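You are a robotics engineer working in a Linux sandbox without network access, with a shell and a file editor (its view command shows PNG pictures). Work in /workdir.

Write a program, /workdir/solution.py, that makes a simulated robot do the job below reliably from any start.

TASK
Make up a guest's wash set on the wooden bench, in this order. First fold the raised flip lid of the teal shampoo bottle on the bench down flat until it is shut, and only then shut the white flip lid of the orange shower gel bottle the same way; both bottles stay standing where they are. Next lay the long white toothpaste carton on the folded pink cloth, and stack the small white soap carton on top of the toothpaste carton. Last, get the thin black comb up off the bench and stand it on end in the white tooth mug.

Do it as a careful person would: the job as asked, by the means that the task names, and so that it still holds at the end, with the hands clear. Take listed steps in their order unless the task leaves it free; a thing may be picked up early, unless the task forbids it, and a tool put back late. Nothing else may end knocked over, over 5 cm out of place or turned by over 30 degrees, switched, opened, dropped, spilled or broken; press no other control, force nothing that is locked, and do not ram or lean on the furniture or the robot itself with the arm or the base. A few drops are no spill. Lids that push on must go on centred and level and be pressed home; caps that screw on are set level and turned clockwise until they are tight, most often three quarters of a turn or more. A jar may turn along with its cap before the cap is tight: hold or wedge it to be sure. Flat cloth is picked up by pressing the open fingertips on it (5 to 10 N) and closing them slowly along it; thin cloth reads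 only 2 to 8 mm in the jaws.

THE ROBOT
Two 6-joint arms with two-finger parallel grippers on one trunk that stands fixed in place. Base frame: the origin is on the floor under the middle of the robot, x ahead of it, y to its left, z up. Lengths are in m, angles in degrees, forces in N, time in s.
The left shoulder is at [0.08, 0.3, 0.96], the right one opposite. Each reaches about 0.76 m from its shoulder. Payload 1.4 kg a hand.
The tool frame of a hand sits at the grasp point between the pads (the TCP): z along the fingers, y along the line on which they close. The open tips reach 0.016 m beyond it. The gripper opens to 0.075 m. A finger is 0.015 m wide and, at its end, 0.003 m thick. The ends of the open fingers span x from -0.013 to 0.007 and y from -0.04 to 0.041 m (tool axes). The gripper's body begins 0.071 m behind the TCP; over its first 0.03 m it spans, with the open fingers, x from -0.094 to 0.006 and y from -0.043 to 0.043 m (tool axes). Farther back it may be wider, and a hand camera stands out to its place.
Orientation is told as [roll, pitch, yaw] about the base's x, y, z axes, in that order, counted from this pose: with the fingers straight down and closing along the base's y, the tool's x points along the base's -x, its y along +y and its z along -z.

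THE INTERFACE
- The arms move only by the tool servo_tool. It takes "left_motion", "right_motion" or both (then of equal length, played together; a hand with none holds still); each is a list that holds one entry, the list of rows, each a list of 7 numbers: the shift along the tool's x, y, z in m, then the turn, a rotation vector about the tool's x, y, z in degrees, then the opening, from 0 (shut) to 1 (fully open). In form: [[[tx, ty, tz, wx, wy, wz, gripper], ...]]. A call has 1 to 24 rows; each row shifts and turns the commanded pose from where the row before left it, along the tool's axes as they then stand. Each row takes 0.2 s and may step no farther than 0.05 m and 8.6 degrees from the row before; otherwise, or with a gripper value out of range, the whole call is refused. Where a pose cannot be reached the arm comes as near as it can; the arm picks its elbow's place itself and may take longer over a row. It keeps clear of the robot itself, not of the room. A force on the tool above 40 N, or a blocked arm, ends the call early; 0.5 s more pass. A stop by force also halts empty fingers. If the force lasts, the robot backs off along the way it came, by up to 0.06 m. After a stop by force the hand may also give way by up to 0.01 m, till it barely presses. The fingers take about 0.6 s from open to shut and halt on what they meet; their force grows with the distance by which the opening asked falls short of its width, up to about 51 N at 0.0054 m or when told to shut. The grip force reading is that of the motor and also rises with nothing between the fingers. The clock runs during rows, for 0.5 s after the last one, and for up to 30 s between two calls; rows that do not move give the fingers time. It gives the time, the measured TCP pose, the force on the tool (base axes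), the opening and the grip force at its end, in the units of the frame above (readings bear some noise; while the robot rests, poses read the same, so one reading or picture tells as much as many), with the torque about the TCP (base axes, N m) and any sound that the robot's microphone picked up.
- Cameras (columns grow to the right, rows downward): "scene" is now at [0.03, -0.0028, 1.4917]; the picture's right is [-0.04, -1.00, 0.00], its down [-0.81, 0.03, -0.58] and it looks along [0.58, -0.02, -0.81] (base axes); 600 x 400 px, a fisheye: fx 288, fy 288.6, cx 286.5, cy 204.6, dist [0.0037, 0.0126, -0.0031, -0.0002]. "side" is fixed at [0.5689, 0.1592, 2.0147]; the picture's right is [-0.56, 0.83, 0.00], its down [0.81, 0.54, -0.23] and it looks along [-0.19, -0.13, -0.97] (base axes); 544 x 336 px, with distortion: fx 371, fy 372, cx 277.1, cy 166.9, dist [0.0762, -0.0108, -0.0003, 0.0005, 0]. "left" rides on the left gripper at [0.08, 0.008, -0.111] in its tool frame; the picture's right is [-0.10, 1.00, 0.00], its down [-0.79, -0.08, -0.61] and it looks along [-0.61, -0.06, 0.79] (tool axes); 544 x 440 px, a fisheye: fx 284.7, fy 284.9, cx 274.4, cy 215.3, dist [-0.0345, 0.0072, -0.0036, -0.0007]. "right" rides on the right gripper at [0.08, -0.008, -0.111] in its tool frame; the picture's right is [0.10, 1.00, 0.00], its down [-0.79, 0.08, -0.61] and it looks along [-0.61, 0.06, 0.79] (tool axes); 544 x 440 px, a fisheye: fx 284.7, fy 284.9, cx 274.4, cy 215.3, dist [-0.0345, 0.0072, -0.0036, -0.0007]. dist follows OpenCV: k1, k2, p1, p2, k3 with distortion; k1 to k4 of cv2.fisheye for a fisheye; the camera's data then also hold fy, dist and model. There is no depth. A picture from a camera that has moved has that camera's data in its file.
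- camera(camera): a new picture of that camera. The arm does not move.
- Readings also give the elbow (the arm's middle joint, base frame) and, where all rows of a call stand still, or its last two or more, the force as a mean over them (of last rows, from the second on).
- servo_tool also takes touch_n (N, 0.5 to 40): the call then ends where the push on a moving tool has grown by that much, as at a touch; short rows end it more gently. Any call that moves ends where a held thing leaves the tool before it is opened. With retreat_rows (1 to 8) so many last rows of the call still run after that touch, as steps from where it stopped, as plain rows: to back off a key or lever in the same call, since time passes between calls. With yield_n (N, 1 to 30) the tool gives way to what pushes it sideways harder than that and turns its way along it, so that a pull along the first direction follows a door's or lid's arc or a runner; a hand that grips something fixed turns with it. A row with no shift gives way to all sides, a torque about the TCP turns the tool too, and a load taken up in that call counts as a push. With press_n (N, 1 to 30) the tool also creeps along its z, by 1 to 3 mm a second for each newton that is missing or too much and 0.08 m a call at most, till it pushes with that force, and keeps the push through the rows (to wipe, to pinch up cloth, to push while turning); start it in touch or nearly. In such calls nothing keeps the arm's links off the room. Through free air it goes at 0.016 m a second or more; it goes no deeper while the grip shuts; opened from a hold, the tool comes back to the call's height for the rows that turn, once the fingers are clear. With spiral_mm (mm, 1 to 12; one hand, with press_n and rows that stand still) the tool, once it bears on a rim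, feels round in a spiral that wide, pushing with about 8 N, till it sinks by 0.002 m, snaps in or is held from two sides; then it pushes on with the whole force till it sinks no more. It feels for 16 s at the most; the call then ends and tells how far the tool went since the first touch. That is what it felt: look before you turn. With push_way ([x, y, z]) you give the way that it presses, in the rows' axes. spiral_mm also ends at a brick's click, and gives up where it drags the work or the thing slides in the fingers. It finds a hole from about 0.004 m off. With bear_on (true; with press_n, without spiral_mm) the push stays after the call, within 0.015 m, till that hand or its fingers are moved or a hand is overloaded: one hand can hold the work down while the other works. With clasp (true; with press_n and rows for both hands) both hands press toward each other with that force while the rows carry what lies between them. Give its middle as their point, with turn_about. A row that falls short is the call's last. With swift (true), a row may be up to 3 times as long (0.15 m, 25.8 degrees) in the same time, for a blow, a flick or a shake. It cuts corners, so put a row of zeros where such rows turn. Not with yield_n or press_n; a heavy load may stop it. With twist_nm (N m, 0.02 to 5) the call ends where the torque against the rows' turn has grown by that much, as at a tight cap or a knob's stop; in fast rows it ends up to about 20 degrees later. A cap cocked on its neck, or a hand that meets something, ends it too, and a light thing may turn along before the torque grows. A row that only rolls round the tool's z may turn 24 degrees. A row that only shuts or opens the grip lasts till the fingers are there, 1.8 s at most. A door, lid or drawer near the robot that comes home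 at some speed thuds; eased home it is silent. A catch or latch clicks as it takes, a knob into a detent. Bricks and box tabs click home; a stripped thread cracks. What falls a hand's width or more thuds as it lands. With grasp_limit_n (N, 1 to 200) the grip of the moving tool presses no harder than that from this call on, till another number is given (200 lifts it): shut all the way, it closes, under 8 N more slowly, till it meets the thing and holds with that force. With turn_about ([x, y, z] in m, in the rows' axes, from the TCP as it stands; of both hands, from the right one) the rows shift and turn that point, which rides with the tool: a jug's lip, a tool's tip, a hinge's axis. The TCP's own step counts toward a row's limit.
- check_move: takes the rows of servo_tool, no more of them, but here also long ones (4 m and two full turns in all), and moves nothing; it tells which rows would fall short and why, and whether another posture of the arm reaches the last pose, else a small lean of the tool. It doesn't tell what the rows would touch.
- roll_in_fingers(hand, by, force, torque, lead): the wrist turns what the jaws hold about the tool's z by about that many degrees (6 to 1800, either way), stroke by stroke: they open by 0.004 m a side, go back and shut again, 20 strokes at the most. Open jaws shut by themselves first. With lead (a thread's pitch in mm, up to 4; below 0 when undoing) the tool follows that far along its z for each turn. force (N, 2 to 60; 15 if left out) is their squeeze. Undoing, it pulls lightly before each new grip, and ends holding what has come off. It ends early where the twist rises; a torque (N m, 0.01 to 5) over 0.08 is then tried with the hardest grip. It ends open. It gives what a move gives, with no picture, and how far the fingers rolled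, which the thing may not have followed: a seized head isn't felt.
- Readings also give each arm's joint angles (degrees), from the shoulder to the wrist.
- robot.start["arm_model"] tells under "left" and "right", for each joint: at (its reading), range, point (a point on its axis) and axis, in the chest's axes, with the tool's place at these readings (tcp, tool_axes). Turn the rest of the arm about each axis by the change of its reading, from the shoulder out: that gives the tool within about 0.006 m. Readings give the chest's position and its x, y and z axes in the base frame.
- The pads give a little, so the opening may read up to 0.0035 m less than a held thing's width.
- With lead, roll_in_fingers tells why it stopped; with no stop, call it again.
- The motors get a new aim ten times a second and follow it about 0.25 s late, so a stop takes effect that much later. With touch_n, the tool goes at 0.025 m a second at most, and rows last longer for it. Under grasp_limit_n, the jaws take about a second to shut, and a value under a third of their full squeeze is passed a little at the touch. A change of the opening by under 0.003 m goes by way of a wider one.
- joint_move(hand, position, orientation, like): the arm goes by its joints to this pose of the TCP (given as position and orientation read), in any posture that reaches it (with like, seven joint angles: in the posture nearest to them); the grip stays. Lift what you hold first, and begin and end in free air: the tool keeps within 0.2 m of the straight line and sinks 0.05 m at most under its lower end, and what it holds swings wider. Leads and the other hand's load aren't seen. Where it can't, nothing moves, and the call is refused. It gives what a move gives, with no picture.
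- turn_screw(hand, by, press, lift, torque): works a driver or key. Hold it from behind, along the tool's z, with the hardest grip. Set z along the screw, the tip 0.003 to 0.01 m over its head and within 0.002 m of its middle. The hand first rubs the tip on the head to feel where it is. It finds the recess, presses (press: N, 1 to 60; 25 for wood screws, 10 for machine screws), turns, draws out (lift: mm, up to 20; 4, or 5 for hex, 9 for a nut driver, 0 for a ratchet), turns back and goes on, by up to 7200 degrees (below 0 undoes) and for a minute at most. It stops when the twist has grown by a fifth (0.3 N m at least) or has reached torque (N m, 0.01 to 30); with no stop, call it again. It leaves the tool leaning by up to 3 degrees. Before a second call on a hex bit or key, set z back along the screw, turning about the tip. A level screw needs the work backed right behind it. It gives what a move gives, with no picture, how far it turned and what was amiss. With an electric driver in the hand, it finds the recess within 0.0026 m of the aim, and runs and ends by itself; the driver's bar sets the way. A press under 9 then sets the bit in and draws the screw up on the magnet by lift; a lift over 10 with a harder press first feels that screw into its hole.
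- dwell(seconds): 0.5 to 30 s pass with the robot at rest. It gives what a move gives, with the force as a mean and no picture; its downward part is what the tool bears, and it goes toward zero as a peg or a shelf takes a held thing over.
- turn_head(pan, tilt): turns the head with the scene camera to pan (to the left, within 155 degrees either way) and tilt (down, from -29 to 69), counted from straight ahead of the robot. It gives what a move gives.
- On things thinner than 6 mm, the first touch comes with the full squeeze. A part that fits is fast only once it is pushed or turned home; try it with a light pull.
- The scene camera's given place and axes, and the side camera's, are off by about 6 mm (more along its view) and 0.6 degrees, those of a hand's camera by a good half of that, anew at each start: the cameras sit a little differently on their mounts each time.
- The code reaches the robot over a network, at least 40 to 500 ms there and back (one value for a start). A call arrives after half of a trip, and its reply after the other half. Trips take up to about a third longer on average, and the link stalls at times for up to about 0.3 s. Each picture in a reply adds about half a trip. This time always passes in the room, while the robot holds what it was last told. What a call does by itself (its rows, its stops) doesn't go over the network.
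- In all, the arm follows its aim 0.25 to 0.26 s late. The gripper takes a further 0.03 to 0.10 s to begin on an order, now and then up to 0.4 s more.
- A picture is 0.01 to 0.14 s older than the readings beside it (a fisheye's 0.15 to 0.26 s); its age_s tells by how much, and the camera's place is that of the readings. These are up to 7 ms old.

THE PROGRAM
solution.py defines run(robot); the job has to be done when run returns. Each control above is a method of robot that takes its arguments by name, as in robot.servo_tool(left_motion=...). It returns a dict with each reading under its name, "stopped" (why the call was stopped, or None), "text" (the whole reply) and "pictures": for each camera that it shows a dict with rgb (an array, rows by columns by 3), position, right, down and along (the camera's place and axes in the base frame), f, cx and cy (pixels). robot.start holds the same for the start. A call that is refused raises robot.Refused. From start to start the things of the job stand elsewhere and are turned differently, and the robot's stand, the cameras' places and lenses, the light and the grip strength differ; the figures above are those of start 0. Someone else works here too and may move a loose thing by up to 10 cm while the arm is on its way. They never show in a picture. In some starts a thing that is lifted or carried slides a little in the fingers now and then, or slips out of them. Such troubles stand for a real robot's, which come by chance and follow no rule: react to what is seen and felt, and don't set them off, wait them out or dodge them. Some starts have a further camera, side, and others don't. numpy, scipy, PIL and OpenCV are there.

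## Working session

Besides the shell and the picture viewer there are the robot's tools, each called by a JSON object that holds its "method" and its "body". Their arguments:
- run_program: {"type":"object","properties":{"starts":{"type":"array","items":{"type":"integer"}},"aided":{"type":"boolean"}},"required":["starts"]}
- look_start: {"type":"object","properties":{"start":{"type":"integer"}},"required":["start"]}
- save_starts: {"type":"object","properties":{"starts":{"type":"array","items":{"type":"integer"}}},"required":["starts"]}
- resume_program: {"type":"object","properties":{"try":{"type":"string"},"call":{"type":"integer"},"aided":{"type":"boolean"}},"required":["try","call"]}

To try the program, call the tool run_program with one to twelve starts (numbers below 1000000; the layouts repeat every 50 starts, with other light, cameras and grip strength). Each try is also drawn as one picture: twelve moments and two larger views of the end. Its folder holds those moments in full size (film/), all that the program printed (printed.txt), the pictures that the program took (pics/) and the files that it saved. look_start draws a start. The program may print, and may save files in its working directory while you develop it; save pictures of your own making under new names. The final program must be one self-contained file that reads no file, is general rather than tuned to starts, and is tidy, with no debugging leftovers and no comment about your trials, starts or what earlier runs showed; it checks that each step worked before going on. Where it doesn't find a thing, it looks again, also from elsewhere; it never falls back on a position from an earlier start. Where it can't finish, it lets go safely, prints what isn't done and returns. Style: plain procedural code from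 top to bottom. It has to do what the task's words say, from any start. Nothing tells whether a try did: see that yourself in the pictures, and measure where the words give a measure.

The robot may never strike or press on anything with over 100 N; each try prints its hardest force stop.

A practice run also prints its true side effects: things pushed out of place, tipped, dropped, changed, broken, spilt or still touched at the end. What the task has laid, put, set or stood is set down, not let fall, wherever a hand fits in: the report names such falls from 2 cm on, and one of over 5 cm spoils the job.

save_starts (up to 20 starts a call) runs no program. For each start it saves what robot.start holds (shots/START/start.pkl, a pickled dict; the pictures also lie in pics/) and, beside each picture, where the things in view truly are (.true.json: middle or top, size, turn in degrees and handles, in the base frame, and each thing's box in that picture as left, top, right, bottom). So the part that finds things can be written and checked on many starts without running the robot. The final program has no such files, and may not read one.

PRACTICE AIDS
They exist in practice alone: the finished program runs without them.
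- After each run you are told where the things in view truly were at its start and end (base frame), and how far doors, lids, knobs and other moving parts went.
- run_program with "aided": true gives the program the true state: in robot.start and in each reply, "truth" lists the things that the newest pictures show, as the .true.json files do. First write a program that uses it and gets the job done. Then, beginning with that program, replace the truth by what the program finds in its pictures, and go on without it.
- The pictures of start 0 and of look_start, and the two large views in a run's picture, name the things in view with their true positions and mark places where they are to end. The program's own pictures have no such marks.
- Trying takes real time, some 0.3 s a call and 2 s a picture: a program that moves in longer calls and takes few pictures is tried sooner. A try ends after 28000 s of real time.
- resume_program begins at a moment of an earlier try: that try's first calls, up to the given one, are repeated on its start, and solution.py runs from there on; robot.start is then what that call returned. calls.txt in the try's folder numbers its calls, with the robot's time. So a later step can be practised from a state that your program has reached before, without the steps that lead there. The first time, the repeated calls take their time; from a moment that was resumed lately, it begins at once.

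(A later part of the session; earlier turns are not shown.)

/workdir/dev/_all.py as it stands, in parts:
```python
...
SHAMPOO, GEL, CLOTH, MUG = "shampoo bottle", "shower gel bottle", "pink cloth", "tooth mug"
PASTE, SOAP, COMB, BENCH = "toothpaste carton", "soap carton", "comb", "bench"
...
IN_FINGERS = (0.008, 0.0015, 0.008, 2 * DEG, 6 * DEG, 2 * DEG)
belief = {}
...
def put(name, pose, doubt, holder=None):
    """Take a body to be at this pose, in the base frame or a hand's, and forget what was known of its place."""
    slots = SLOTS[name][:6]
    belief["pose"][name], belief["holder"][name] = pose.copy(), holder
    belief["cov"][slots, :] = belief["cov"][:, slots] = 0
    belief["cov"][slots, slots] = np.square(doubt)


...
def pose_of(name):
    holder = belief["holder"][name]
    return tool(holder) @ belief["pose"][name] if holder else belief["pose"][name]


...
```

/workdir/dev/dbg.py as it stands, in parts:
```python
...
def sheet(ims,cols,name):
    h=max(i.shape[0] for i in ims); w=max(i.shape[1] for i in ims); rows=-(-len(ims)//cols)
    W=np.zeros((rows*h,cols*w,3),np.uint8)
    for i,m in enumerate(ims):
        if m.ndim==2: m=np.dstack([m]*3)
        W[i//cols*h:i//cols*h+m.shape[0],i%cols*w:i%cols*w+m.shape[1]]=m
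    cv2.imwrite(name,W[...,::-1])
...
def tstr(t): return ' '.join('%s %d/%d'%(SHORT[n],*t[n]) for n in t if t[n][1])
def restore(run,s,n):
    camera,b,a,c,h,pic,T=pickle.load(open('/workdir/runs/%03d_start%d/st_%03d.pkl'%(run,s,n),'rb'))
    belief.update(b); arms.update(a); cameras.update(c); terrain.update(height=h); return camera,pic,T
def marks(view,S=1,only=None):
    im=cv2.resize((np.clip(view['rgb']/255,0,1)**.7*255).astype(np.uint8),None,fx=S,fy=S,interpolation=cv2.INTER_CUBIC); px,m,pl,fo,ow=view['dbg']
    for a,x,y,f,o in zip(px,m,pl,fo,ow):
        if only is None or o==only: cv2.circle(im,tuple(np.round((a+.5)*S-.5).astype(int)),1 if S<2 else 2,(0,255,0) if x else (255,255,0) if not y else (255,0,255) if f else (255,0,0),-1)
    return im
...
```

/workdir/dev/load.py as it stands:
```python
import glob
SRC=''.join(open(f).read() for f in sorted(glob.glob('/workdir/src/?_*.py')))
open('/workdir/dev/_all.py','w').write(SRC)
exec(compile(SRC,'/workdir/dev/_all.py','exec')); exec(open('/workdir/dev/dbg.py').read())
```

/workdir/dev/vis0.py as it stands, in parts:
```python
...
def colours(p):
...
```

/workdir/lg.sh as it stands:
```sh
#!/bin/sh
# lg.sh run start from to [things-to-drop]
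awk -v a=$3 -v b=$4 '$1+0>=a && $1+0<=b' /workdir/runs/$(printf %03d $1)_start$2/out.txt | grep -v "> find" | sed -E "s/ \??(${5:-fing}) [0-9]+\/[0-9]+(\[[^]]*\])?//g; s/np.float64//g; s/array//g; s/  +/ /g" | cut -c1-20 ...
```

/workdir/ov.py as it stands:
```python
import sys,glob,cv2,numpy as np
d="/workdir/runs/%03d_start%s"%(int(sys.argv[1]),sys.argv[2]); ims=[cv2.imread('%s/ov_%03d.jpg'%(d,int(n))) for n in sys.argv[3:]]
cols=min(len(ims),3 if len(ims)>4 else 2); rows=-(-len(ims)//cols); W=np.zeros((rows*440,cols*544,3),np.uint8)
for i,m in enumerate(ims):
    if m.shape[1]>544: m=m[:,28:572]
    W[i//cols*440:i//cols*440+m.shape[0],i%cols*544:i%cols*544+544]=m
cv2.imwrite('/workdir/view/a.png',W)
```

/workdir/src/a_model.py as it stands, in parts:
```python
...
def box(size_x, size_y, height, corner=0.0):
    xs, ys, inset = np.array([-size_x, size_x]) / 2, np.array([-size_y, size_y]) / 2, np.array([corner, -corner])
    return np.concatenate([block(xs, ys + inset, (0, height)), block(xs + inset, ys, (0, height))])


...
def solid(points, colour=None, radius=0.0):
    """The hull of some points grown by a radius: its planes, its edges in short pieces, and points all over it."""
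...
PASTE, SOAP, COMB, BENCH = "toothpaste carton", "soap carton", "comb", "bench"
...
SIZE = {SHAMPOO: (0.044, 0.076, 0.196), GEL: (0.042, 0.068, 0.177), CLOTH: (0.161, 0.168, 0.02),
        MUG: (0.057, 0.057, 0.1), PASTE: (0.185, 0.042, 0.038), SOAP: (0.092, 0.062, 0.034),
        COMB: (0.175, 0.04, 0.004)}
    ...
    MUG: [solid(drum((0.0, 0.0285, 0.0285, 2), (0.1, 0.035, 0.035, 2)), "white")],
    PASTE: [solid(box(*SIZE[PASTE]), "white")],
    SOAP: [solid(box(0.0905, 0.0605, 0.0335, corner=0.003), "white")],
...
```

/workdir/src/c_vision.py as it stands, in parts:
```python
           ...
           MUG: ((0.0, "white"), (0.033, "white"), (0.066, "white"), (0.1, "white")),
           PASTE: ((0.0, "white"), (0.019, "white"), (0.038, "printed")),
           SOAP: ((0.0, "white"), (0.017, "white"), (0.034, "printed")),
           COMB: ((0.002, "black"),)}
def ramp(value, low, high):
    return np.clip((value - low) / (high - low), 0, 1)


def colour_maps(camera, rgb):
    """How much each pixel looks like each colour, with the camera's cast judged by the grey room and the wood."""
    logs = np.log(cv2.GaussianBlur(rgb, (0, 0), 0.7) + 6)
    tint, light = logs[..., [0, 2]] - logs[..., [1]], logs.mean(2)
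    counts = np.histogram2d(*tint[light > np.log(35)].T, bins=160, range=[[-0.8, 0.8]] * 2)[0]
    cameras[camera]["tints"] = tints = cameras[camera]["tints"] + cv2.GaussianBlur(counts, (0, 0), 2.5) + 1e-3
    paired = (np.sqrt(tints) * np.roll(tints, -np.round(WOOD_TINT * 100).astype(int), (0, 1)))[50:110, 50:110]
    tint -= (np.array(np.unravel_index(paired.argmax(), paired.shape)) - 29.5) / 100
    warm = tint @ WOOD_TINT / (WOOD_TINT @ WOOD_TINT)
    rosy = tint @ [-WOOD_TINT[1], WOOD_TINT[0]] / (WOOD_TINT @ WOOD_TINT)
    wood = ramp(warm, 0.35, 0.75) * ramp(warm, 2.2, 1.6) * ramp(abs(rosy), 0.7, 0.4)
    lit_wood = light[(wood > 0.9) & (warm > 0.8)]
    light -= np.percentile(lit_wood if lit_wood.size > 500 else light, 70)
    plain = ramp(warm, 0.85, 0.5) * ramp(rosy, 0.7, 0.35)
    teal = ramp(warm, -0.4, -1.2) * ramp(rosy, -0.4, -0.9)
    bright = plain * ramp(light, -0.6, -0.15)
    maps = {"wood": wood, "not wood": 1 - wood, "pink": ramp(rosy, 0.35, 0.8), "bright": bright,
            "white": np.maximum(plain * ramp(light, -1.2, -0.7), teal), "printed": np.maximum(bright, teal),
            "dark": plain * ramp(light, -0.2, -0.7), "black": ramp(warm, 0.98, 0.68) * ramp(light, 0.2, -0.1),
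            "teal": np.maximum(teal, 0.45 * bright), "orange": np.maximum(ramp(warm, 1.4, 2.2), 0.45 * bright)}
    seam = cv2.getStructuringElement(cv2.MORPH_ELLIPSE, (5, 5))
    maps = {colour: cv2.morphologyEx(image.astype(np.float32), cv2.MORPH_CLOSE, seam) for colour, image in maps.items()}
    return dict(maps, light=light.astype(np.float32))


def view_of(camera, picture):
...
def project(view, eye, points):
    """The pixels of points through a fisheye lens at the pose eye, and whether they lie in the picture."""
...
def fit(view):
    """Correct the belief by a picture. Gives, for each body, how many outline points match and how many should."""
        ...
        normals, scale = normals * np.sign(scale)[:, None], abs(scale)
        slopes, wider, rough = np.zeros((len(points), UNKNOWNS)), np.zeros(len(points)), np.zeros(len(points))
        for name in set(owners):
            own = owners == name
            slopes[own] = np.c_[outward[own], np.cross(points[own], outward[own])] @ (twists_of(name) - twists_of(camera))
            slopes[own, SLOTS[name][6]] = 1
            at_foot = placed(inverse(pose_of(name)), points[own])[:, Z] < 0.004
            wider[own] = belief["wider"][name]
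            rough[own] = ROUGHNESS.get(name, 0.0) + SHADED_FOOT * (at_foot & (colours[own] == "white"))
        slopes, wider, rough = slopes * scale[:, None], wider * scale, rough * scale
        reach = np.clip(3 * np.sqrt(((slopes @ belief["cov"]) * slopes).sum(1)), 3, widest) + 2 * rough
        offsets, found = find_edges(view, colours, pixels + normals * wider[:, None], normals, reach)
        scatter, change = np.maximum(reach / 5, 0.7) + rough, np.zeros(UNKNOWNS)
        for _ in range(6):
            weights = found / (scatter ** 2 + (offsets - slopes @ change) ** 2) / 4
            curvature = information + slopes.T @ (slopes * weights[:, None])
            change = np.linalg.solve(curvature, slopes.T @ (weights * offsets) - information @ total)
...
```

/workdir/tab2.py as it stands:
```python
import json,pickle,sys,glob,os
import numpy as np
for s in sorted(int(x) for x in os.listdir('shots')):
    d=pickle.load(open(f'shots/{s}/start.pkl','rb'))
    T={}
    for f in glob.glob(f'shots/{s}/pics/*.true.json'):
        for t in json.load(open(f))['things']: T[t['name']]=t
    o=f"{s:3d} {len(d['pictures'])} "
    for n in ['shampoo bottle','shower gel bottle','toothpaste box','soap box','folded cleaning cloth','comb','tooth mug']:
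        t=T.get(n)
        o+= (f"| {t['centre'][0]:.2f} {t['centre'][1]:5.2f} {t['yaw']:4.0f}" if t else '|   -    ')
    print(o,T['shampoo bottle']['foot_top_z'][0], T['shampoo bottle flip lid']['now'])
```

```bash
cd /workdir && cat dev/v1.py; cat dev/u6.py; cat dev/u1.py; python tab2.py | head -50; ls runs | tail -20; ls runs/010_start0 | head -30
```

```text
exec(open('/workdir/dev/load.py').read())
R=[]
for run,s,n in cases(GOOD):
    cam,pic,T=restore(run,s,n)
    if belief['missing']-{SOAP} or BENCH not in belief['pose']: continue
    v=view_of(cam,pic); t=fit(v)
    for k in THINGS:
        if t[k][1]>=15: R.append((k,cam=='scene',t[k][0]/t[k][1],(run,s,n),crop(v,k,270) if t[k][0]<.72*t[k][1] else None,t[k]))
for k in THINGS:
    for sc in (True,False):
        r=[x[2] for x in R if x[0]==k and x[1]==sc]; print(SHORT[k],'scene' if sc else 'hand ',len(r),np.percentile(r,[0,5,25,50]))
ims=[]; done=set()
for x in sorted([x for x in R if x[4] is not None],key=lambda x:x[2]):
    key=(x[0],x[1],x[3][1],x[3][2]//(200 if x[1] else 25))
    if key in done: continue
    done.add(key); cv2.putText(x[4],'%d/%d %d/%d'%(*x[3][1:],*x[5]),(3,14),0,.5,(255,255,255),2); ims.append(x[4])
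sheet(ims[:24],6,'view/a.png')
exec(open('/workdir/dev/load.py').read())
print({n:len(g[0]) for n,g in GRIPS.items()},[len(p['skin']) for _,p in LINK_SHAPES+FINGERS])
def desc(n,g):
    o=GRIPS[n][0][g]; sq=GRIPS[n][1][g]; r=Rotation.from_matrix((o@DOWN)[:3,:3]).as_euler('ZXY',degrees=True)
    return 'x%.0f yaw%.0f roll%.0f lean%.0f'%(o[0,3]*1000,r[0],r[1],-r[2])
def setup(s):
    st=pickle.load(open(f'shots/{s}/start.pkl','rb')); T=start_truth(s); begin(st)
    put(BENCH,shift(T['shampoo bottle']['centre'][0]-.129,0,.85),JUST_FOUND)
    for n in THINGS: put(n,true_pose(T,n),JUST_FOUND)
    for h in HANDS: arms[h]['joints']=PARKED[h].copy()
def job(s):
    setup(s); out=[]; t0=time.process_time()
    for n in(SHAMPOO,GEL):
        h,R=plan_lid(n); out.append(h[0]+'%.0f,%.0f'%tuple(Rotation.from_matrix((R@DOWN)[:3,:3]).as_euler('ZXY',degrees=True)[[0,2]]*[1,-1])); belief['lid'][n]=0
    for n in(PASTE,SOAP,COMB):
        for k in range(3):
            c0,h,g,stop=plan_transfer(n)
            if n==COMB and c0>7 and k==0:
                r=plan_rake()
                if r: out.append('RAKE c%.1f'%c0); put(n,pose_of(n)@r[2],JUST_FOUND); c0,h,g,stop=plan_transfer(n)
            if np.isinf(c0): out.append('FAIL '+n); break
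            ih=inverse(GRIPS[n][1][g]); rt=pick_routes(h,n,pose_of(n)@GRIPS[n][0][g]); c1=plan_pick(h,n,pose_of(n),np.where(np.arange(len(GRIPS[n][0]))==g,0,np.inf))[0]
            pl=goals(h,n) if stop is None else (stop[None],np.zeros(1),(BENCH,)); c,i=plan_place(h,n,ih,pl)
            try:
                p0=free_path(h,joints_for(h,rt[0]),OPEN_GAP[n],None,.02); arms[h]['joints']=joints_for(h,rt[3]); pr=place_routes(n,pl[0][i],ih)
                p1=free_path(h,joints_for(h,pr[0]),.04,(n,ih),.02); put(n,pl[0][i],JUST_FOUND); arms[h]['joints']=joints_for(h,pr[3]); p2=free_path(h,PARKED[h],.075,None,.02); pp='%d%d%d'%(len(p0),len(p1),len(p2))
            except RuntimeError as e: pp='NOPATH'; put(n,pl[0][i],JUST_FOUND)
            arms[h]['joints']=PARKED[h].copy()
            out.append('%s %s %s c%.1f+%.1f %s%s'%(SHORT[n],h[0],desc(n,g),c1,c,pp,'' if stop is None else ' STOP(%.2f %.2f %.0f)'%(*stop[:2,3],heading(stop)/DEG)))
            if stop is None: break
    print(s,'%.0fs'%(time.process_time()-t0),' | '.join(out),flush=True)
if __name__=='__main__':
    for s in map(int,sys.argv[1:]): job(s)
exec(open('/workdir/dev/load.py').read())
ims=[]; fit0=fit; last={}
for s in map(int,sys.argv[1:]):
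    st=pickle.load(open(f'shots/{s}/start.pkl','rb')); T=start_truth(s); t0=time.process_time()
    begin(st); v=view_of('scene',st['pictures']['scene']); find_bench(v); seen=take_in(v); t1=time.process_time()-t0
    b=copy.deepcopy(belief); t=fit(v); belief.update(b)
    print(s,'%.1fs'%t1,' '.join('%s %s'%(SHORT[n],'--' if err(n,T) is None else '%d/%d[%.0f %.0f]'%(*t[n],length(err(n,T)[:2]),err(n,T)[3])) for n in THINGS),'bench %.0f'%((pose_of(BENCH)[0,3]-T['shampoo bottle']['centre'][0]+.129)*1000))
    ims.append(overlay(v,1.4,True)[70:420])
sheet(ims[:6],2,'view/a.png')
  0 4 | 0.51 -0.10   90| 0.51  0.02   90| 0.46  0.47   40| 0.41  0.20   90| 0.57  0.25   33| 0.41 -0.10  -87| 0.51 -0.25   41 0.85 110.0
  1 4 | 0.61 -0.25   90| 0.61 -0.13   90| 0.56  0.29    6| 0.52  0.05   90| 0.73  0.10   89| 0.55 -0.17  -92| 0.56 -0.39  -22 0.85 110.0
  2 4 | 0.61 -0.15   90| 0.61 -0.03   90| 0.61  0.36  179| 0.52  0.15   90| 0.65  0.17   90| 0.53 -0.06  -98| 0.70 -0.28  -94 0.85 110.0
  3 4 | 0.61 -0.15   90| 0.61 -0.03   90| 0.58  0.40   53| 0.52  0.15   90| 0.67  0.19  -94| 0.51 -0.06  -93| 0.57 -0.38  142 0.85 110.0
  4 4 | 0.51 -0.25   90| 0.51 -0.13   90| 0.61  0.24  152| 0.41  0.05   90| 0.56  0.05 -169| 0.41 -0.24   86| 0.59 -0.30    5 0.85 110.0
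  5 4 | 0.51 -0.10   90| 0.51  0.02   90| 0.52  0.43 -153| 0.41  0.24   82| 0.57  0.24  -85| 0.45 -0.05  -87| 0.43 -0.21 -151 0.85 110.0
  6 4 | 0.51 -0.15   90| 0.51 -0.03   90| 0.51  0.37   15| 0.41  0.15   90| 0.60  0.19   45| 0.42 -0.03   70| 0.62 -0.23   56 0.85 110.0
  7 4 | 0.46 -0.15   90| 0.46 -0.03   90| 0.53  0.47  -81| 0.38  0.11   85| 0.54  0.18   88| 0.38 -0.11  -85| 0.56 -0.28  101 0.85 110.0
  8 4 | 0.51 -0.15   90| 0.51 -0.03   90| 0.59  0.35   20| 0.41  0.15   90| 0.62  0.18   93| 0.40 -0.04   96| 0.55 -0.27  -10 0.85 110.0
  9 4 | 0.61 -0.15   90| 0.61 -0.03   90| 0.73  0.34 -161| 0.52  0.15   90| 0.65  0.17   90| 0.53 -0.04  -98| 0.57 -0.38  142 0.85 110.0
 10 4 | 0.51 -0.20   90| 0.51 -0.08   90| 0.50  0.38  123| 0.40  0.08   89| 0.62  0.15  122| 0.41 -0.17   82| 0.62 -0.39   82 0.85 110.0
 11 4 | 0.61 -0.15   90| 0.61 -0.03   90| 0.58  0.40  170| 0.52  0.15   90| 0.72  0.18  -74| 0.52 -0.04  105| 0.56 -0.30 -170 0.85 110.0
 12 4 | 0.61 -0.15   90| 0.61 -0.03   90| 0.67  0.40  113| 0.52  0.15   90| 0.70  0.18    8| 0.54 -0.09   91| 0.54 -0.38  -10 0.85 110.0
 13 4 | 0.51 -0.15   90| 0.51 -0.03   90| 0.46  0.41 -101| 0.41  0.15   90| 0.57  0.18   84| 0.42 -0.07   90| 0.56 -0.31  138 0.85 110.0
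 14 4 | 0.51 -0.10   90| 0.51  0.02   90| 0.50  0.46   -3| 0.41  0.20   90| 0.60  0.31  101| 0.42 -0.05  -93| 0.52 -0.33   80 0.85 110.0
 15 4 | 0.61 -0.15   90| 0.61 -0.03   90| 0.66  0.41 -122| 0.52  0.15   90| 0.71  0.19  -60| 0.53 -0.09  -81| 0.53 -0.34    5 0.85 110.0
 16 4 | 0.46 -0.15   90| 0.46 -0.03   90| 0.48  0.43   27| 0.38  0.13   72| 0.57  0.17  -88| 0.37 -0.06  -70| 0.56 -0.35  133 0.85 110.0
 17 4 | 0.51 -0.10   90| 0.51  0.02   90| 0.47  0.46    8| 0.41  0.20   90| 0.59  0.23 -114| 0.42 -0.01   72| 0.48 -0.22  128 0.85 110.0
 18 4 | 0.51 -0.15   90| 0.51 -0.03   90| 0.51  0.44   86| 0.43  0.10   36| 0.60  0.18   88| 0.42 -0.07   90| 0.59 -0.30  140 0.85 110.0
 19 4 | 0.51 -0.15   90| 0.51 -0.03   90| 0.48  0.38  -36| 0.41  0.15   90| 0.55  0.17   90| 0.42 -0.06   80| 0.60 -0.31 -167 0.85 110.0
 20 4 | 0.61 -0.15   90| 0.61 -0.03   90| 0.69  0.34 -178| 0.52  0.15   90| 0.65  0.17   90| 0.50 -0.09   93| 0.51 -0.26 -165 0.85 110.0
 21 4 | 0.46 -0.20   90| 0.46 -0.08   90| 0.49  0.41  117| 0.36  0.16  103| 0.54  0.13  -70| 0.36 -0.06  -92| 0.44 -0.29 -163 0.85 110.0
 22 4 | 0.51 -0.15   90| 0.51 -0.03   90| 0.59  0.41  -81| 0.47  0.26  152| 0.64  0.19   -6| 0.42 -0.07   90| 0.42 -0.33   35 0.85 110.0
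 23 4 | 0.51 -0.15   90| 0.51 -0.03   90| 0.49  0.38 -140| 0.41  0.15   90| 0.60  0.20   89| 0.40 -0.13   90| 0.61 -0.22  165 0.85 110.0
 24 4 | 0.61 -0.15   90| 0.61 -0.03   90| 0.66  0.36   85| 0.52  0.12   99| 0.68  0.14    3| 0.51 -0.12   92| 0.71 -0.33 -127 0.85 110.0
 25 4 | 0.51 -0.15   90| 0.51 -0.03   90| 0.49  0.37  -51| 0.41  0.15   90| 0.55  0.17   90| 0.45 -0.07  -90| 0.56 -0.30  107 0.85 110.0
 26 4 | 0.61 -0.15   90| 0.61 -0.03   90| 0.63  0.40   38| 0.52  0.15   90| 0.74  0.18   -3| 0.51 -0.19  101| 0.62 -0.31 -103 0.85 110.0
 27 4 | 0.51 -0.15   90| 0.51 -0.03   90| 0.48  0.39  142| 0.42  0.20   86| 0.63  0.18  -78| 0.42 -0.15  -84| 0.64 -0.22 -134 0.85 110.0
 28 4 | 0.61 -0.15   90| 0.61 -0.03   90| 0.66  0.42 -111| 0.52  0.15   90| 0.67  0.17 -163| 0.53 -0.10   91| 0.57 -0.33    8 0.85 110.0
 29 4 | 0.51 -0.10   90| 0.51  0.02   90| 0.56  0.45   62| 0.41  0.20   90| 0.55  0.22   90| 0.42 -0.00   80| 0.61 -0.20 -120 0.85 110.0
 30 4 | 0.51 -0.15   90| 0.51 -0.03   90| 0.56  0.41 -106| 0.41  0.15   90| 0.56  0.14 -162| 0.40 -0.06  -96| 0.61 -0.28  -47 0.85 110.0
 31 4 | 0.51 -0.15   90| 0.51 -0.03   90| 0.46  0.45   88| 0.41  0.15   90| 0.55  0.17   90| 0.43 -0.07   98| 0.62 -0.16  118 0.85 110.0
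 32 4 | 0.51 -0.15   90| 0.51 -0.03   90| 0.58  0.34  -12| 0.41  0.15   90| 0.56  0.16   -7| 0.42 -0.07   90| 0.63 -0.23 -175 0.85 110.0
 33 4 | 0.61 -0.15   90| 0.61 -0.03   90| 0.60  0.35   26| 0.52  0.15   90| 0.69  0.18  114| 0.54 -0.05  -99| 0.51 -0.32   87 0.85 110.0
 34 4 | 0.51 -0.10   90| 0.51  0.02   90| 0.46  0.43 -138| 0.40  0.24  -89| 0.55  0.22   90| 0.42 -0.06  -87| 0.56 -0.33  -15 0.85 110.0
 35 4 | 0.61 -0.15   90| 0.61 -0.03   90| 0.59  0.44   22| 0.54  0.15  -49| 0.73  0.21 -113| 0.52 -0.07   90| 0.60 -0.34  -86 0.85 110.0
 36 4 | 0.46 -0.15   90| 0.46 -0.03   90| 0.44  0.38   69| 0.36  0.15   90| 0.52  0.15    3| 0.39 -0.19  100| 0.55 -0.18   24 0.85 110.0
 37 4 | 0.51 -0.15   90| 0.51 -0.03   90| 0.56  0.37  160| 0.41  0.18  -76| 0.57  0.13    2| 0.41 -0.05   88| 0.49 -0.34  -35 0.85 110.0
 38 4 | 0.61 -0.25   90| 0.61 -0.13   90| 0.60  0.34  108| 0.52  0.05   90| 0.67  0.08  -27| 0.52 -0.17   90| 0.56 -0.39  137 0.85 110.0
 39 4 | 0.46 -0.20   90| 0.46 -0.08   90| 0.49  0.39 -161| 0.36  0.10   90| 0.58  0.16  -13| 0.36 -0.17 -103| 0.56 -0.26 -169 0.85 110.0
004_start0
005_start0
006_start0
007_start0
008_start0
009_start0
010_start0
011_start1
011_start12
011_start2
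011_start24
011_start3
011_start4
011_start5
011_start9
012_start2
013_start2
014_start2
015_start1
016_start1
calls.txt
film
film.png
out.txt
ov_006.jpg
ov_008.jpg
ov_010.jpg
ov_012.jpg
ov_015.jpg
ov_017.jpg
ov_020.jpg
ov_022.jpg
ov_025.jpg
ov_029.jpg
ov_035.jpg
ov_037.jpg
ov_040.jpg
ov_044.jpg
ov_049.jpg
ov_051.jpg
ov_054.jpg
ov_058.jpg
ov_064.jpg
ov_066.jpg
ov_067.jpg
ov_078.jpg
ov_080.jpg
ov_081.jpg
ov_085.jpg
ov_087.jpg
```

```bash
cd /workdir && ls runs/010_start0/ov_* | tr '\n' ' ' | sed 's#runs/010_start0/##g'; python ov.py 10 0 $(ls runs/010_start0/ov_* | sed 's/.*ov_//; s/.jpg//' | sed -n '1p;5p;6p;7p;9p;10p')
```

```text
ov_006.jpg ov_008.jpg ov_010.jpg ov_012.jpg ov_015.jpg ov_017.jpg ov_020.jpg ov_022.jpg ov_025.jpg ov_029.jpg ov_035.jpg ov_037.jpg ov_040.jpg ov_044.jpg ov_049.jpg ov_051.jpg ov_054.jpg ov_058.jpg ov_064.jpg ov_066.jpg ov_067.jpg ov_078.jpg ov_080.jpg ov_081.jpg ov_085.jpg ov_087.jpg ov_096.jpg ov_098.jpg ov_099.jpg ov_109.jpg ov_111.jpg ov_112.jpg ov_113.jpg ov_116.jpg ov_118.jpg ov_124.jpg ov_127.jpg ov_128.jpg ov_138.jpg 
```

View /workdir/view/a.png

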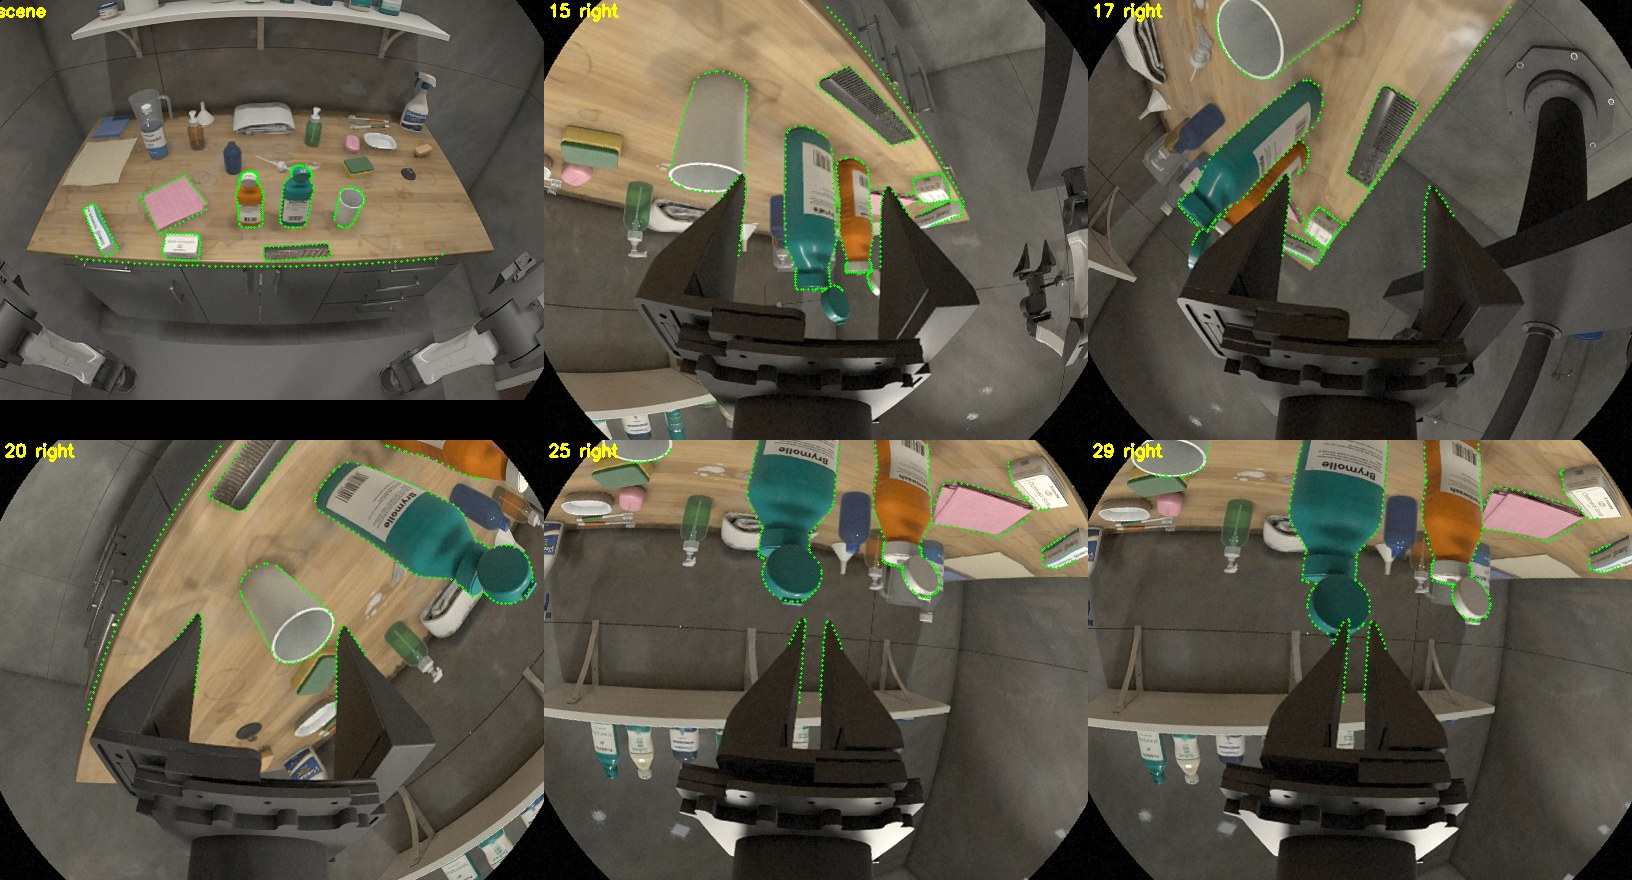

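```bash
cd /workdir && ./lg.sh 10 0 109 140 'teal|oran|fing|clot|past|soap'; ./lg.sh 11 4 112 150 'teal|oran|fing|clot|past|soap'; cat > dev/v2.py <<'E'
exec(open('/workdir/dev/load.py').read())
ims=[]
for run,s,ns in((10,0,(127,128,138)),(11,4,[int(f[-7:-4]) for f in sorted(glob.glob('runs/011_start4/st_*.pkl')) if 118<=int(f[-7:-4])<=142])):
    for n in ns:
        cam,pic,T=restore(run,s,n); v=view_of(cam,pic); c=project(v,pose_of(cam),pose_of(MUG)[None,:3,3]+[0,0,.11])[0][0]
        im=(np.clip(v['rgb']/255,0,1)**.7*255).astype(np.uint8); h=60 if cam=='scene' else 200
        im=cv2.resize(cv2.getRectSubPix(im,(2*h,2*h),tuple(map(float,c))),(360,360),interpolation=cv2.INTER_CUBIC); cv2.putText(im,'%d/%d'%(s,n),(3,14),0,.5,(255,255,0),2); ims.append(im)
        print(s,n,T.get('comb'))
sheet(ims[:8],4,'view/a.png')
E
python dev/v2.py | cut -c1-220
```

```text
109 look l f2 
109 = free_path ('l', 1, ([70., 0., 85., 85., 0., 0.]))
111 look s f2 mug 36/36[2 4 1] comb 24/37[1 4 -1 0d] 
111 = rests_on (np.True_, 'past', ([ 2.5, -1.5, 22.2]))
111 = rests_on (np.True_, 'soap', ([-8.8, 0.3, 35.1]))
111 # -> True cpu 3
111 # stand_comb comb
112 look s f3 mug 35/36[2 4 1] comb 24/37[1 4 -1 0d] 
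112 = plan_transfer 0.1 right x60 yaw-0 roll0 lean-15 False
113 look s f3 mug 36/36[2 4 1] comb 24/37[1 4 -1 0d] 
113 > pick_up comb
113 = plan_transfer 0.1 right x60 yaw-0 roll0 lean-15 False
114 = set_fingers r 0.058 -> 0.0584
114 = free_path ('r', 1, ([ 6., 17., 83., 79., -15., 93.]))
116 look r f3 mug 29/30[1 3 1] comb 71/72[0 3 -1 0d] 
117 = settle (([-1.1, 0.4, -0.2]), (0.3))
118 look r f3 mug 34/42[0 3 1] comb 86/91[-0 3 -1 0d] 
118 = settle (([ 0.2, -0.1, 0.8]), (0.4))
120 = bear_down (True, ([ 0.9, -1. , 1.1]))
121 = set_fingers r 0.000 -> 0.0389
123 = settle (([0.5, 0.1, 1.2]), (0.2))
124 look r f3 mug 38/43[-0 3 1] comb 54/70[-0 3 -3 0d] 
124 > set_down right comb
124 = free_path ('r', 3, ([-12., 5., 77., 41., -58., -28.]))
127 look s f4 mug 30/33[-0 3 1] ?comb 13/30[-0 3 -1] 
128 look r f2 ?comb 15/73[-3 2 -1] 
129 = settle (([-1.2, -0. , -0.3]), (0.2))
134 = bear_down (True, ([1. , 1.3, 0.6]))
135 = set_fingers r 0.075 -> 0.0749
136 = free_path ('r', 1, ([-70., 0., 85., 85., 0., 0.]))
138 look s f6 mug 32/36[-2 4 -0] MISSING comb
138 = comb_in_mug True
138 # -> True cpu 11
112 = settle (([-1.7, -0.6, -0.8]), (0.6))
113 look r f3 mug 20/21[3 -2 0] comb 85/91[4 -1 -0 -1d] 
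113 = settle (([-1. , -0.7, -1.3]), (0.6))
115 = bear_down (True, ([ 0.9, -0.2, -1.2]))
116 = set_fingers r 0.000 -> 0.0391
117 = settle (([-0.7, 0.7, 0.4]), (0.4))
118 look r f3 mug 20/21[3 -2 0] comb 68/72[4 -1 1 -0d] 
118 > set_down right comb
118 = free_path ('r', 3, ([-17., 26., 52., 46., -63., -30.]))
121 look s f3 ?mug 3/4[3 -2 0] comb 11/22[3 -2 0] 
122 look r f1 ?comb 23/71[4 -0 1] 
125 = settle (([-3.1, 2.1, -1.8]), (0.9))
129 = bear_down (True, ([ 3. , -2. , 6.1]))
130 = set_fingers r 0.075 -> 0.0749
131 = free_path ('r', 1, ([-70., 0., 85., 85., 0., 0.]))
133 look s f4 ?mug 3/4[3 -1 0] MISSING comb
133 = comb_in_mug False
133 = free_path ('r', 1, ([-24., 24., 51., 87., -37., -27.]))
135 look r f5 mug 34/47[3 -2 0] MISSING comb
135 = free_path ('r', 1, ([-70., 0., 85., 85., 0., 0.]))
136 = comb_in_mug False
136 # -> False cpu 16
136 # g
136 > clear_hands
136 # -> None cpu 0
136 # stand_comb comb
137 look s f4 ?mug 4/5[3 -1 0] MISSING comb
137 = free_path ('r', 1, ([-12., 4., 82., 68., -12., -18.]))
139 look r f3 mug 31/46[3 -2 0] MISSING comb
139 = free_path ('r', 1, ([-70., 0., 85., 85., 0., 0.]))
142 look s f4 ?mug 2/5[3 -2 0] MISSING comb
144 look s f4 ?mug 9/10[3 -1 0] MISSING comb
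146 look s f4 ?mug 3/4[3 -1 0] MISSING comb
146 = free_path ('l', 1, ([13., 24., 66., 75., 11., 30.]))
148 look l f1 mug 11/16[3 -1 0] MISSING comb
148 = free_path ('l', 1, ([70., 0., 85., 85., 0., 0.]))
149 = free_path ('l', 1, ([ 0., 22., 68., 75., -11., -40.]))
0 127 {'name': 'comb', 'centre': [0.51, -0.254, 1.062], 'size': [0.175, 0.04, 0.004], 'yaw': 27.0, 'tilt': 89, 'foot_top_z': [0.974, 1.15]}
0 128 {'name': 'comb', 'centre': [0.51, -0.254, 1.062], 'size': [0.175, 0.04, 0.004], 'yaw': 27.0, 'tilt': 89, 'foot_top_z': [0.974, 1.15]}
0 138 {'name': 'comb', 'centre': [0.523, -0.234, 0.941], 'size': [0.175, 0.04, 0.004], 'yaw': 53.0, 'tilt': 68, 'foot_top_z': [0.859, 1.022]}
4 118 {'name': 'comb', 'centre': [0.413, -0.241, 0.882], 'size': [0.175, 0.04, 0.004], 'yaw': 86.0, 'tilt': 1, 'foot_top_z': [0.88, 0.885]}
4 121 {'name': 'comb', 'centre': [0.588, -0.302, 1.063], 'size': [0.175, 0.04, 0.004], 'yaw': 127.0, 'tilt': 90, 'foot_top_z': [0.975, 1.151]}
4 122 {'name': 'comb', 'centre': [0.588, -0.302, 1.063], 'size': [0.175, 0.04, 0.004], 'yaw': 128.0, 'tilt': 90, 'foot_top_z': [0.975, 1.15]}
4 133 {'name': 'comb', 'centre': [0.591, -0.305, 0.946], 'size': [0.175, 0.04, 0.004], 'yaw': -138.0, 'tilt': 90, 'foot_top_z': [0.859, 1.034]}
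4 135 {'name': 'comb', 'centre': [0.591, -0.305, 0.946], 'size': [0.175, 0.04, 0.004], 'yaw': -138.0, 'tilt': 90, 'foot_top_z': [0.859, 1.034]}
4 137 {'name': 'comb', 'centre': [0.591, -0.305, 0.946], 'size': [0.175, 0.04, 0.004], 'yaw': -138.0, 'tilt': 90, 'foot_top_z': [0.859, 1.034]}
4 139 {'name': 'comb', 'centre': [0.591, -0.305, 0.946], 'size': [0.175, 0.04, 0.004], 'yaw': -138.0, 'tilt': 90, 'foot_top_z': [0.859, 1.034]}
4 142 {'name': 'comb', 'centre': [0.591, -0.305, 0.946], 'size': [0.175, 0.04, 0.004], 'yaw': -138.0, 'tilt': 90, 'foot_top_z': [0.859, 1.034]}
```

View /workdir/view/a.png

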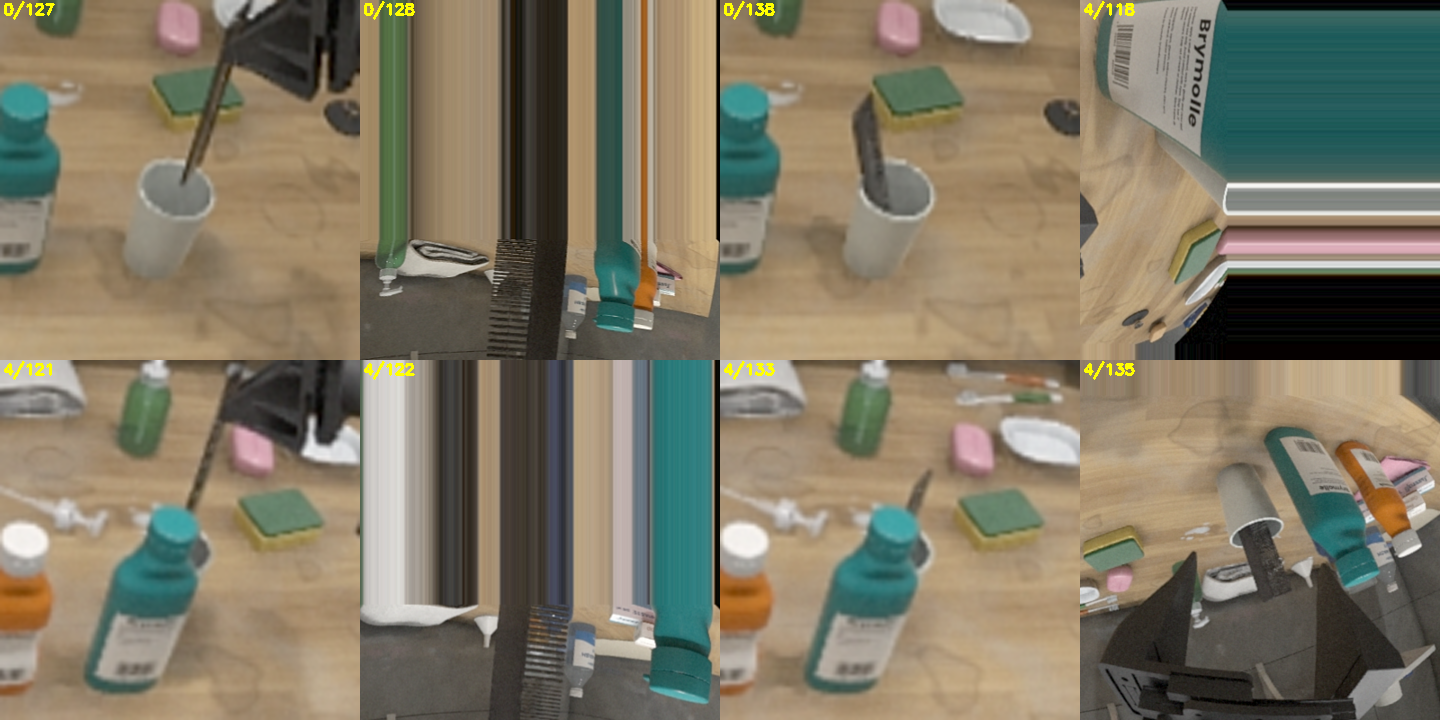

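```bash
cd /workdir && export OPENBLAS_NUM_THREADS=1 && cat > dev/v3.py <<'E'
exec(open('/workdir/dev/load.py').read())
ims=[]
for run,s,n in((10,0,128),(11,4,122),(10,0,124)):
    cam,pic,T=restore(run,s,n); v=view_of(cam,pic); put(COMB,belief['pose'][COMB],IN_FINGERS,'right'); print(tstr(fit(v)))
    ims+=[marks(v,1,COMB),(v['maps']['black']*255).astype(np.uint8)]
sheet(ims[::2]+ims[1::2],3,'view/a.png')
E
python dev/v3.py
```

```text
teal 58/59 oran 16/39 clot 6/8 comb 14/14 past 10/10 soap 3/3 bnch 5/5 fing 4/4
teal 41/46 comb 24/27 past 6/7 soap 3/7 bnch 1/1
teal 21/58 oran 5/5 mug 35/42 comb 55/56 bnch 16/16 fing 26/28
```

View /workdir/view/a.png

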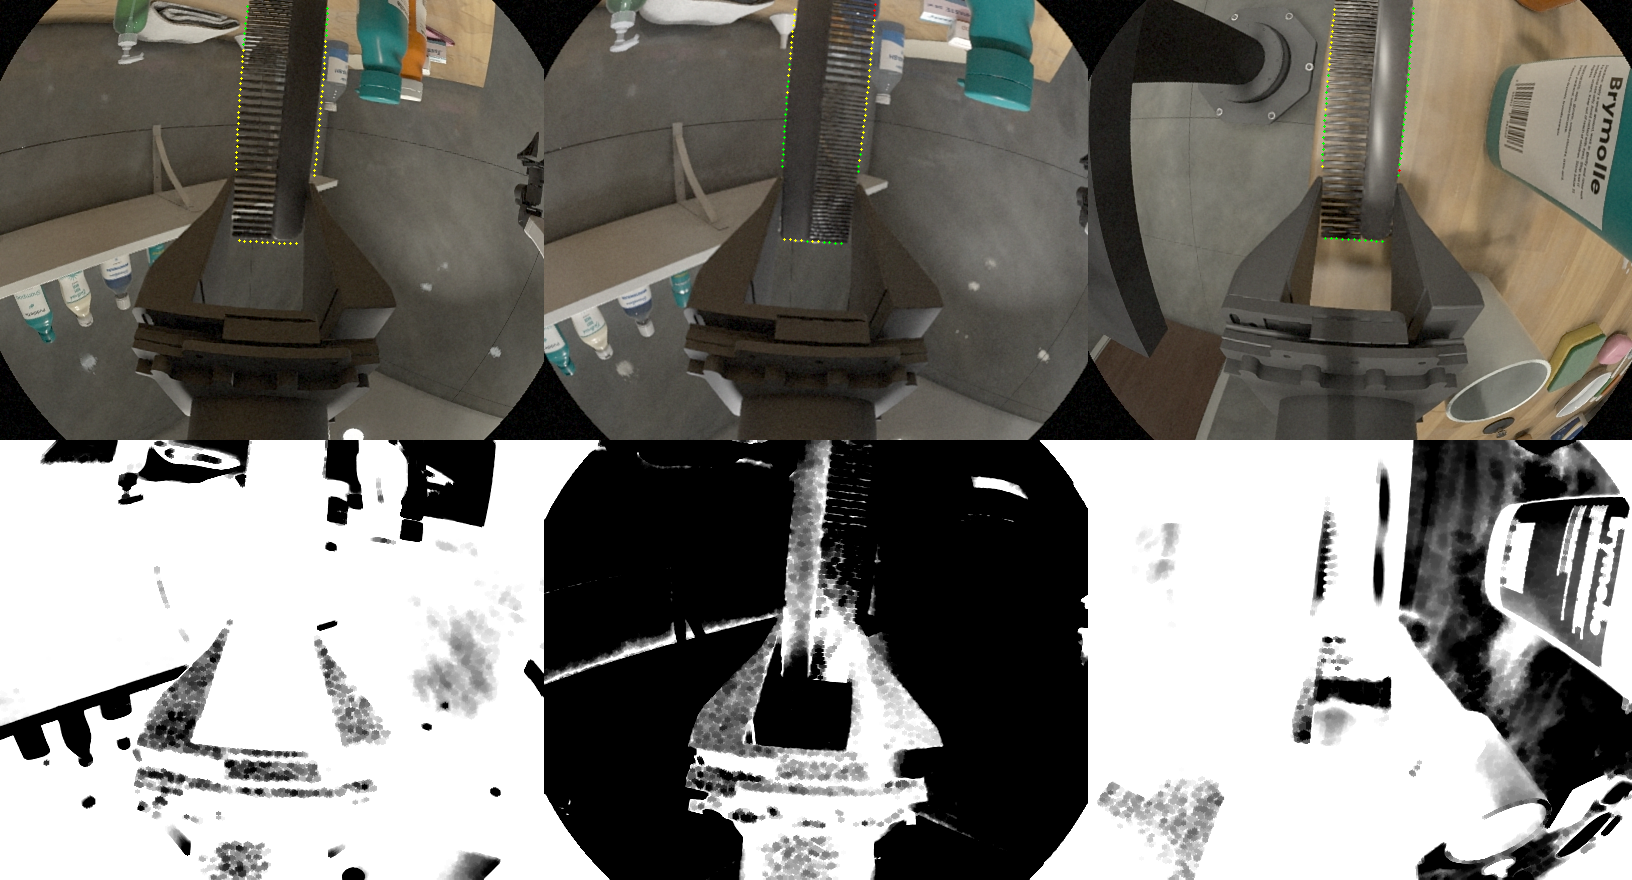

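```bash
cd /workdir && export OPENBLAS_NUM_THREADS=1 && cp -r src src_bak1 && python - <<'E'
import re
p='src/c_vision.py'; s=open(p).read()
def rep(a,b):
    global s
    assert s.count(a)==1,(s.count(a),a); s=s.replace(a,b)
rep('''PASTE: ((0.0, "white"), (0.019, "white"), (0.038, "printed")),
           SOAP: ((0.0, "white"), (0.017, "white"), (0.034, "printed")),''','''PASTE: ((0.0, "striped"), (0.019, "striped"), (0.038, "printed")),
           SOAP: ((0.0, "white"), (0.017, "white"), (0.034, "bright")),''')
rep('''lit_wood = light[(wood > 0.9) & (warm > 0.8)]''','''lit_wood = light[(wood > 0.9) & (warm > 0.8) & (light > np.percentile(light, 97) - 1.1)]''')
rep('''    bright = plain * ramp(light, -0.6, -0.15)
    maps = {"wood": wood, "not wood": 1 - wood, "pink": ramp(rosy, 0.35, 0.8), "bright": bright,
            "white": np.maximum(plain * ramp(light, -1.2, -0.7), teal), "printed": np.maximum(bright, teal),
''','''    white, bright = plain * ramp(light, -1.2, -0.7), plain * ramp(light, -0.6, -0.15)
    label = 0.45 * (1 - wood) + 0.1 * bright
    maps = {"wood": wood, "not wood": 1 - wood, "pink": ramp(rosy, 0.35, 0.8), "white": white, "bright": bright,
            "striped": np.maximum(white, teal), "printed": np.maximum(bright, teal),
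''')
rep('''"teal": np.maximum(teal, 0.45 * bright), "orange": np.maximum(ramp(warm, 1.4, 2.2), 0.45 * bright)}''','''"teal": np.maximum(teal, label), "orange": np.maximum(ramp(warm, 1.4, 2.2), label)}''')
rep('''(at_foot & (colours[own] == "white"))''','''(at_foot & np.isin(colours[own], ("white", "striped")))''')
open(p,'w').write(s)
p='src/a_model.py'; s=open(p).read()
rep('PASTE: [solid(box(*SIZE[PASTE]), "white")]','PASTE: [solid(box(*SIZE[PASTE]), "striped")]')
open(p,'w').write(s)
E
time python dev/v1.py
```

```text
teal scene 46 [0.3  0.69 0.98 0.98]
teal hand  113 [0.21 0.49 0.77 0.9 ]
oran scene 46 [0.71 0.76 0.82 0.85]
oran hand  108 [0.3  0.56 0.76 0.82]
clot scene 46 [0.9  0.93 0.95 0.97]
clot hand  121 [0.8  0.87 0.94 0.97]
mug scene 35 [0.78 0.87 0.94 0.97]
mug hand  55 [0.53 0.73 0.87 0.96]
comb scene 46 [0.52 0.8  0.84 0.89]
comb hand  56 [0.84 0.9  0.95 0.98]
past scene 46 [0.7  0.76 0.86 0.94]
past hand  91 [0.53 0.66 0.82 0.93]
soap scene 43 [0.82 0.83 0.93 1.  ]
soap hand  70 [0.62 0.7  0.83 0.9 ]
real	0m32.514s
user	0m32.253s
sys	0m0.220s
```

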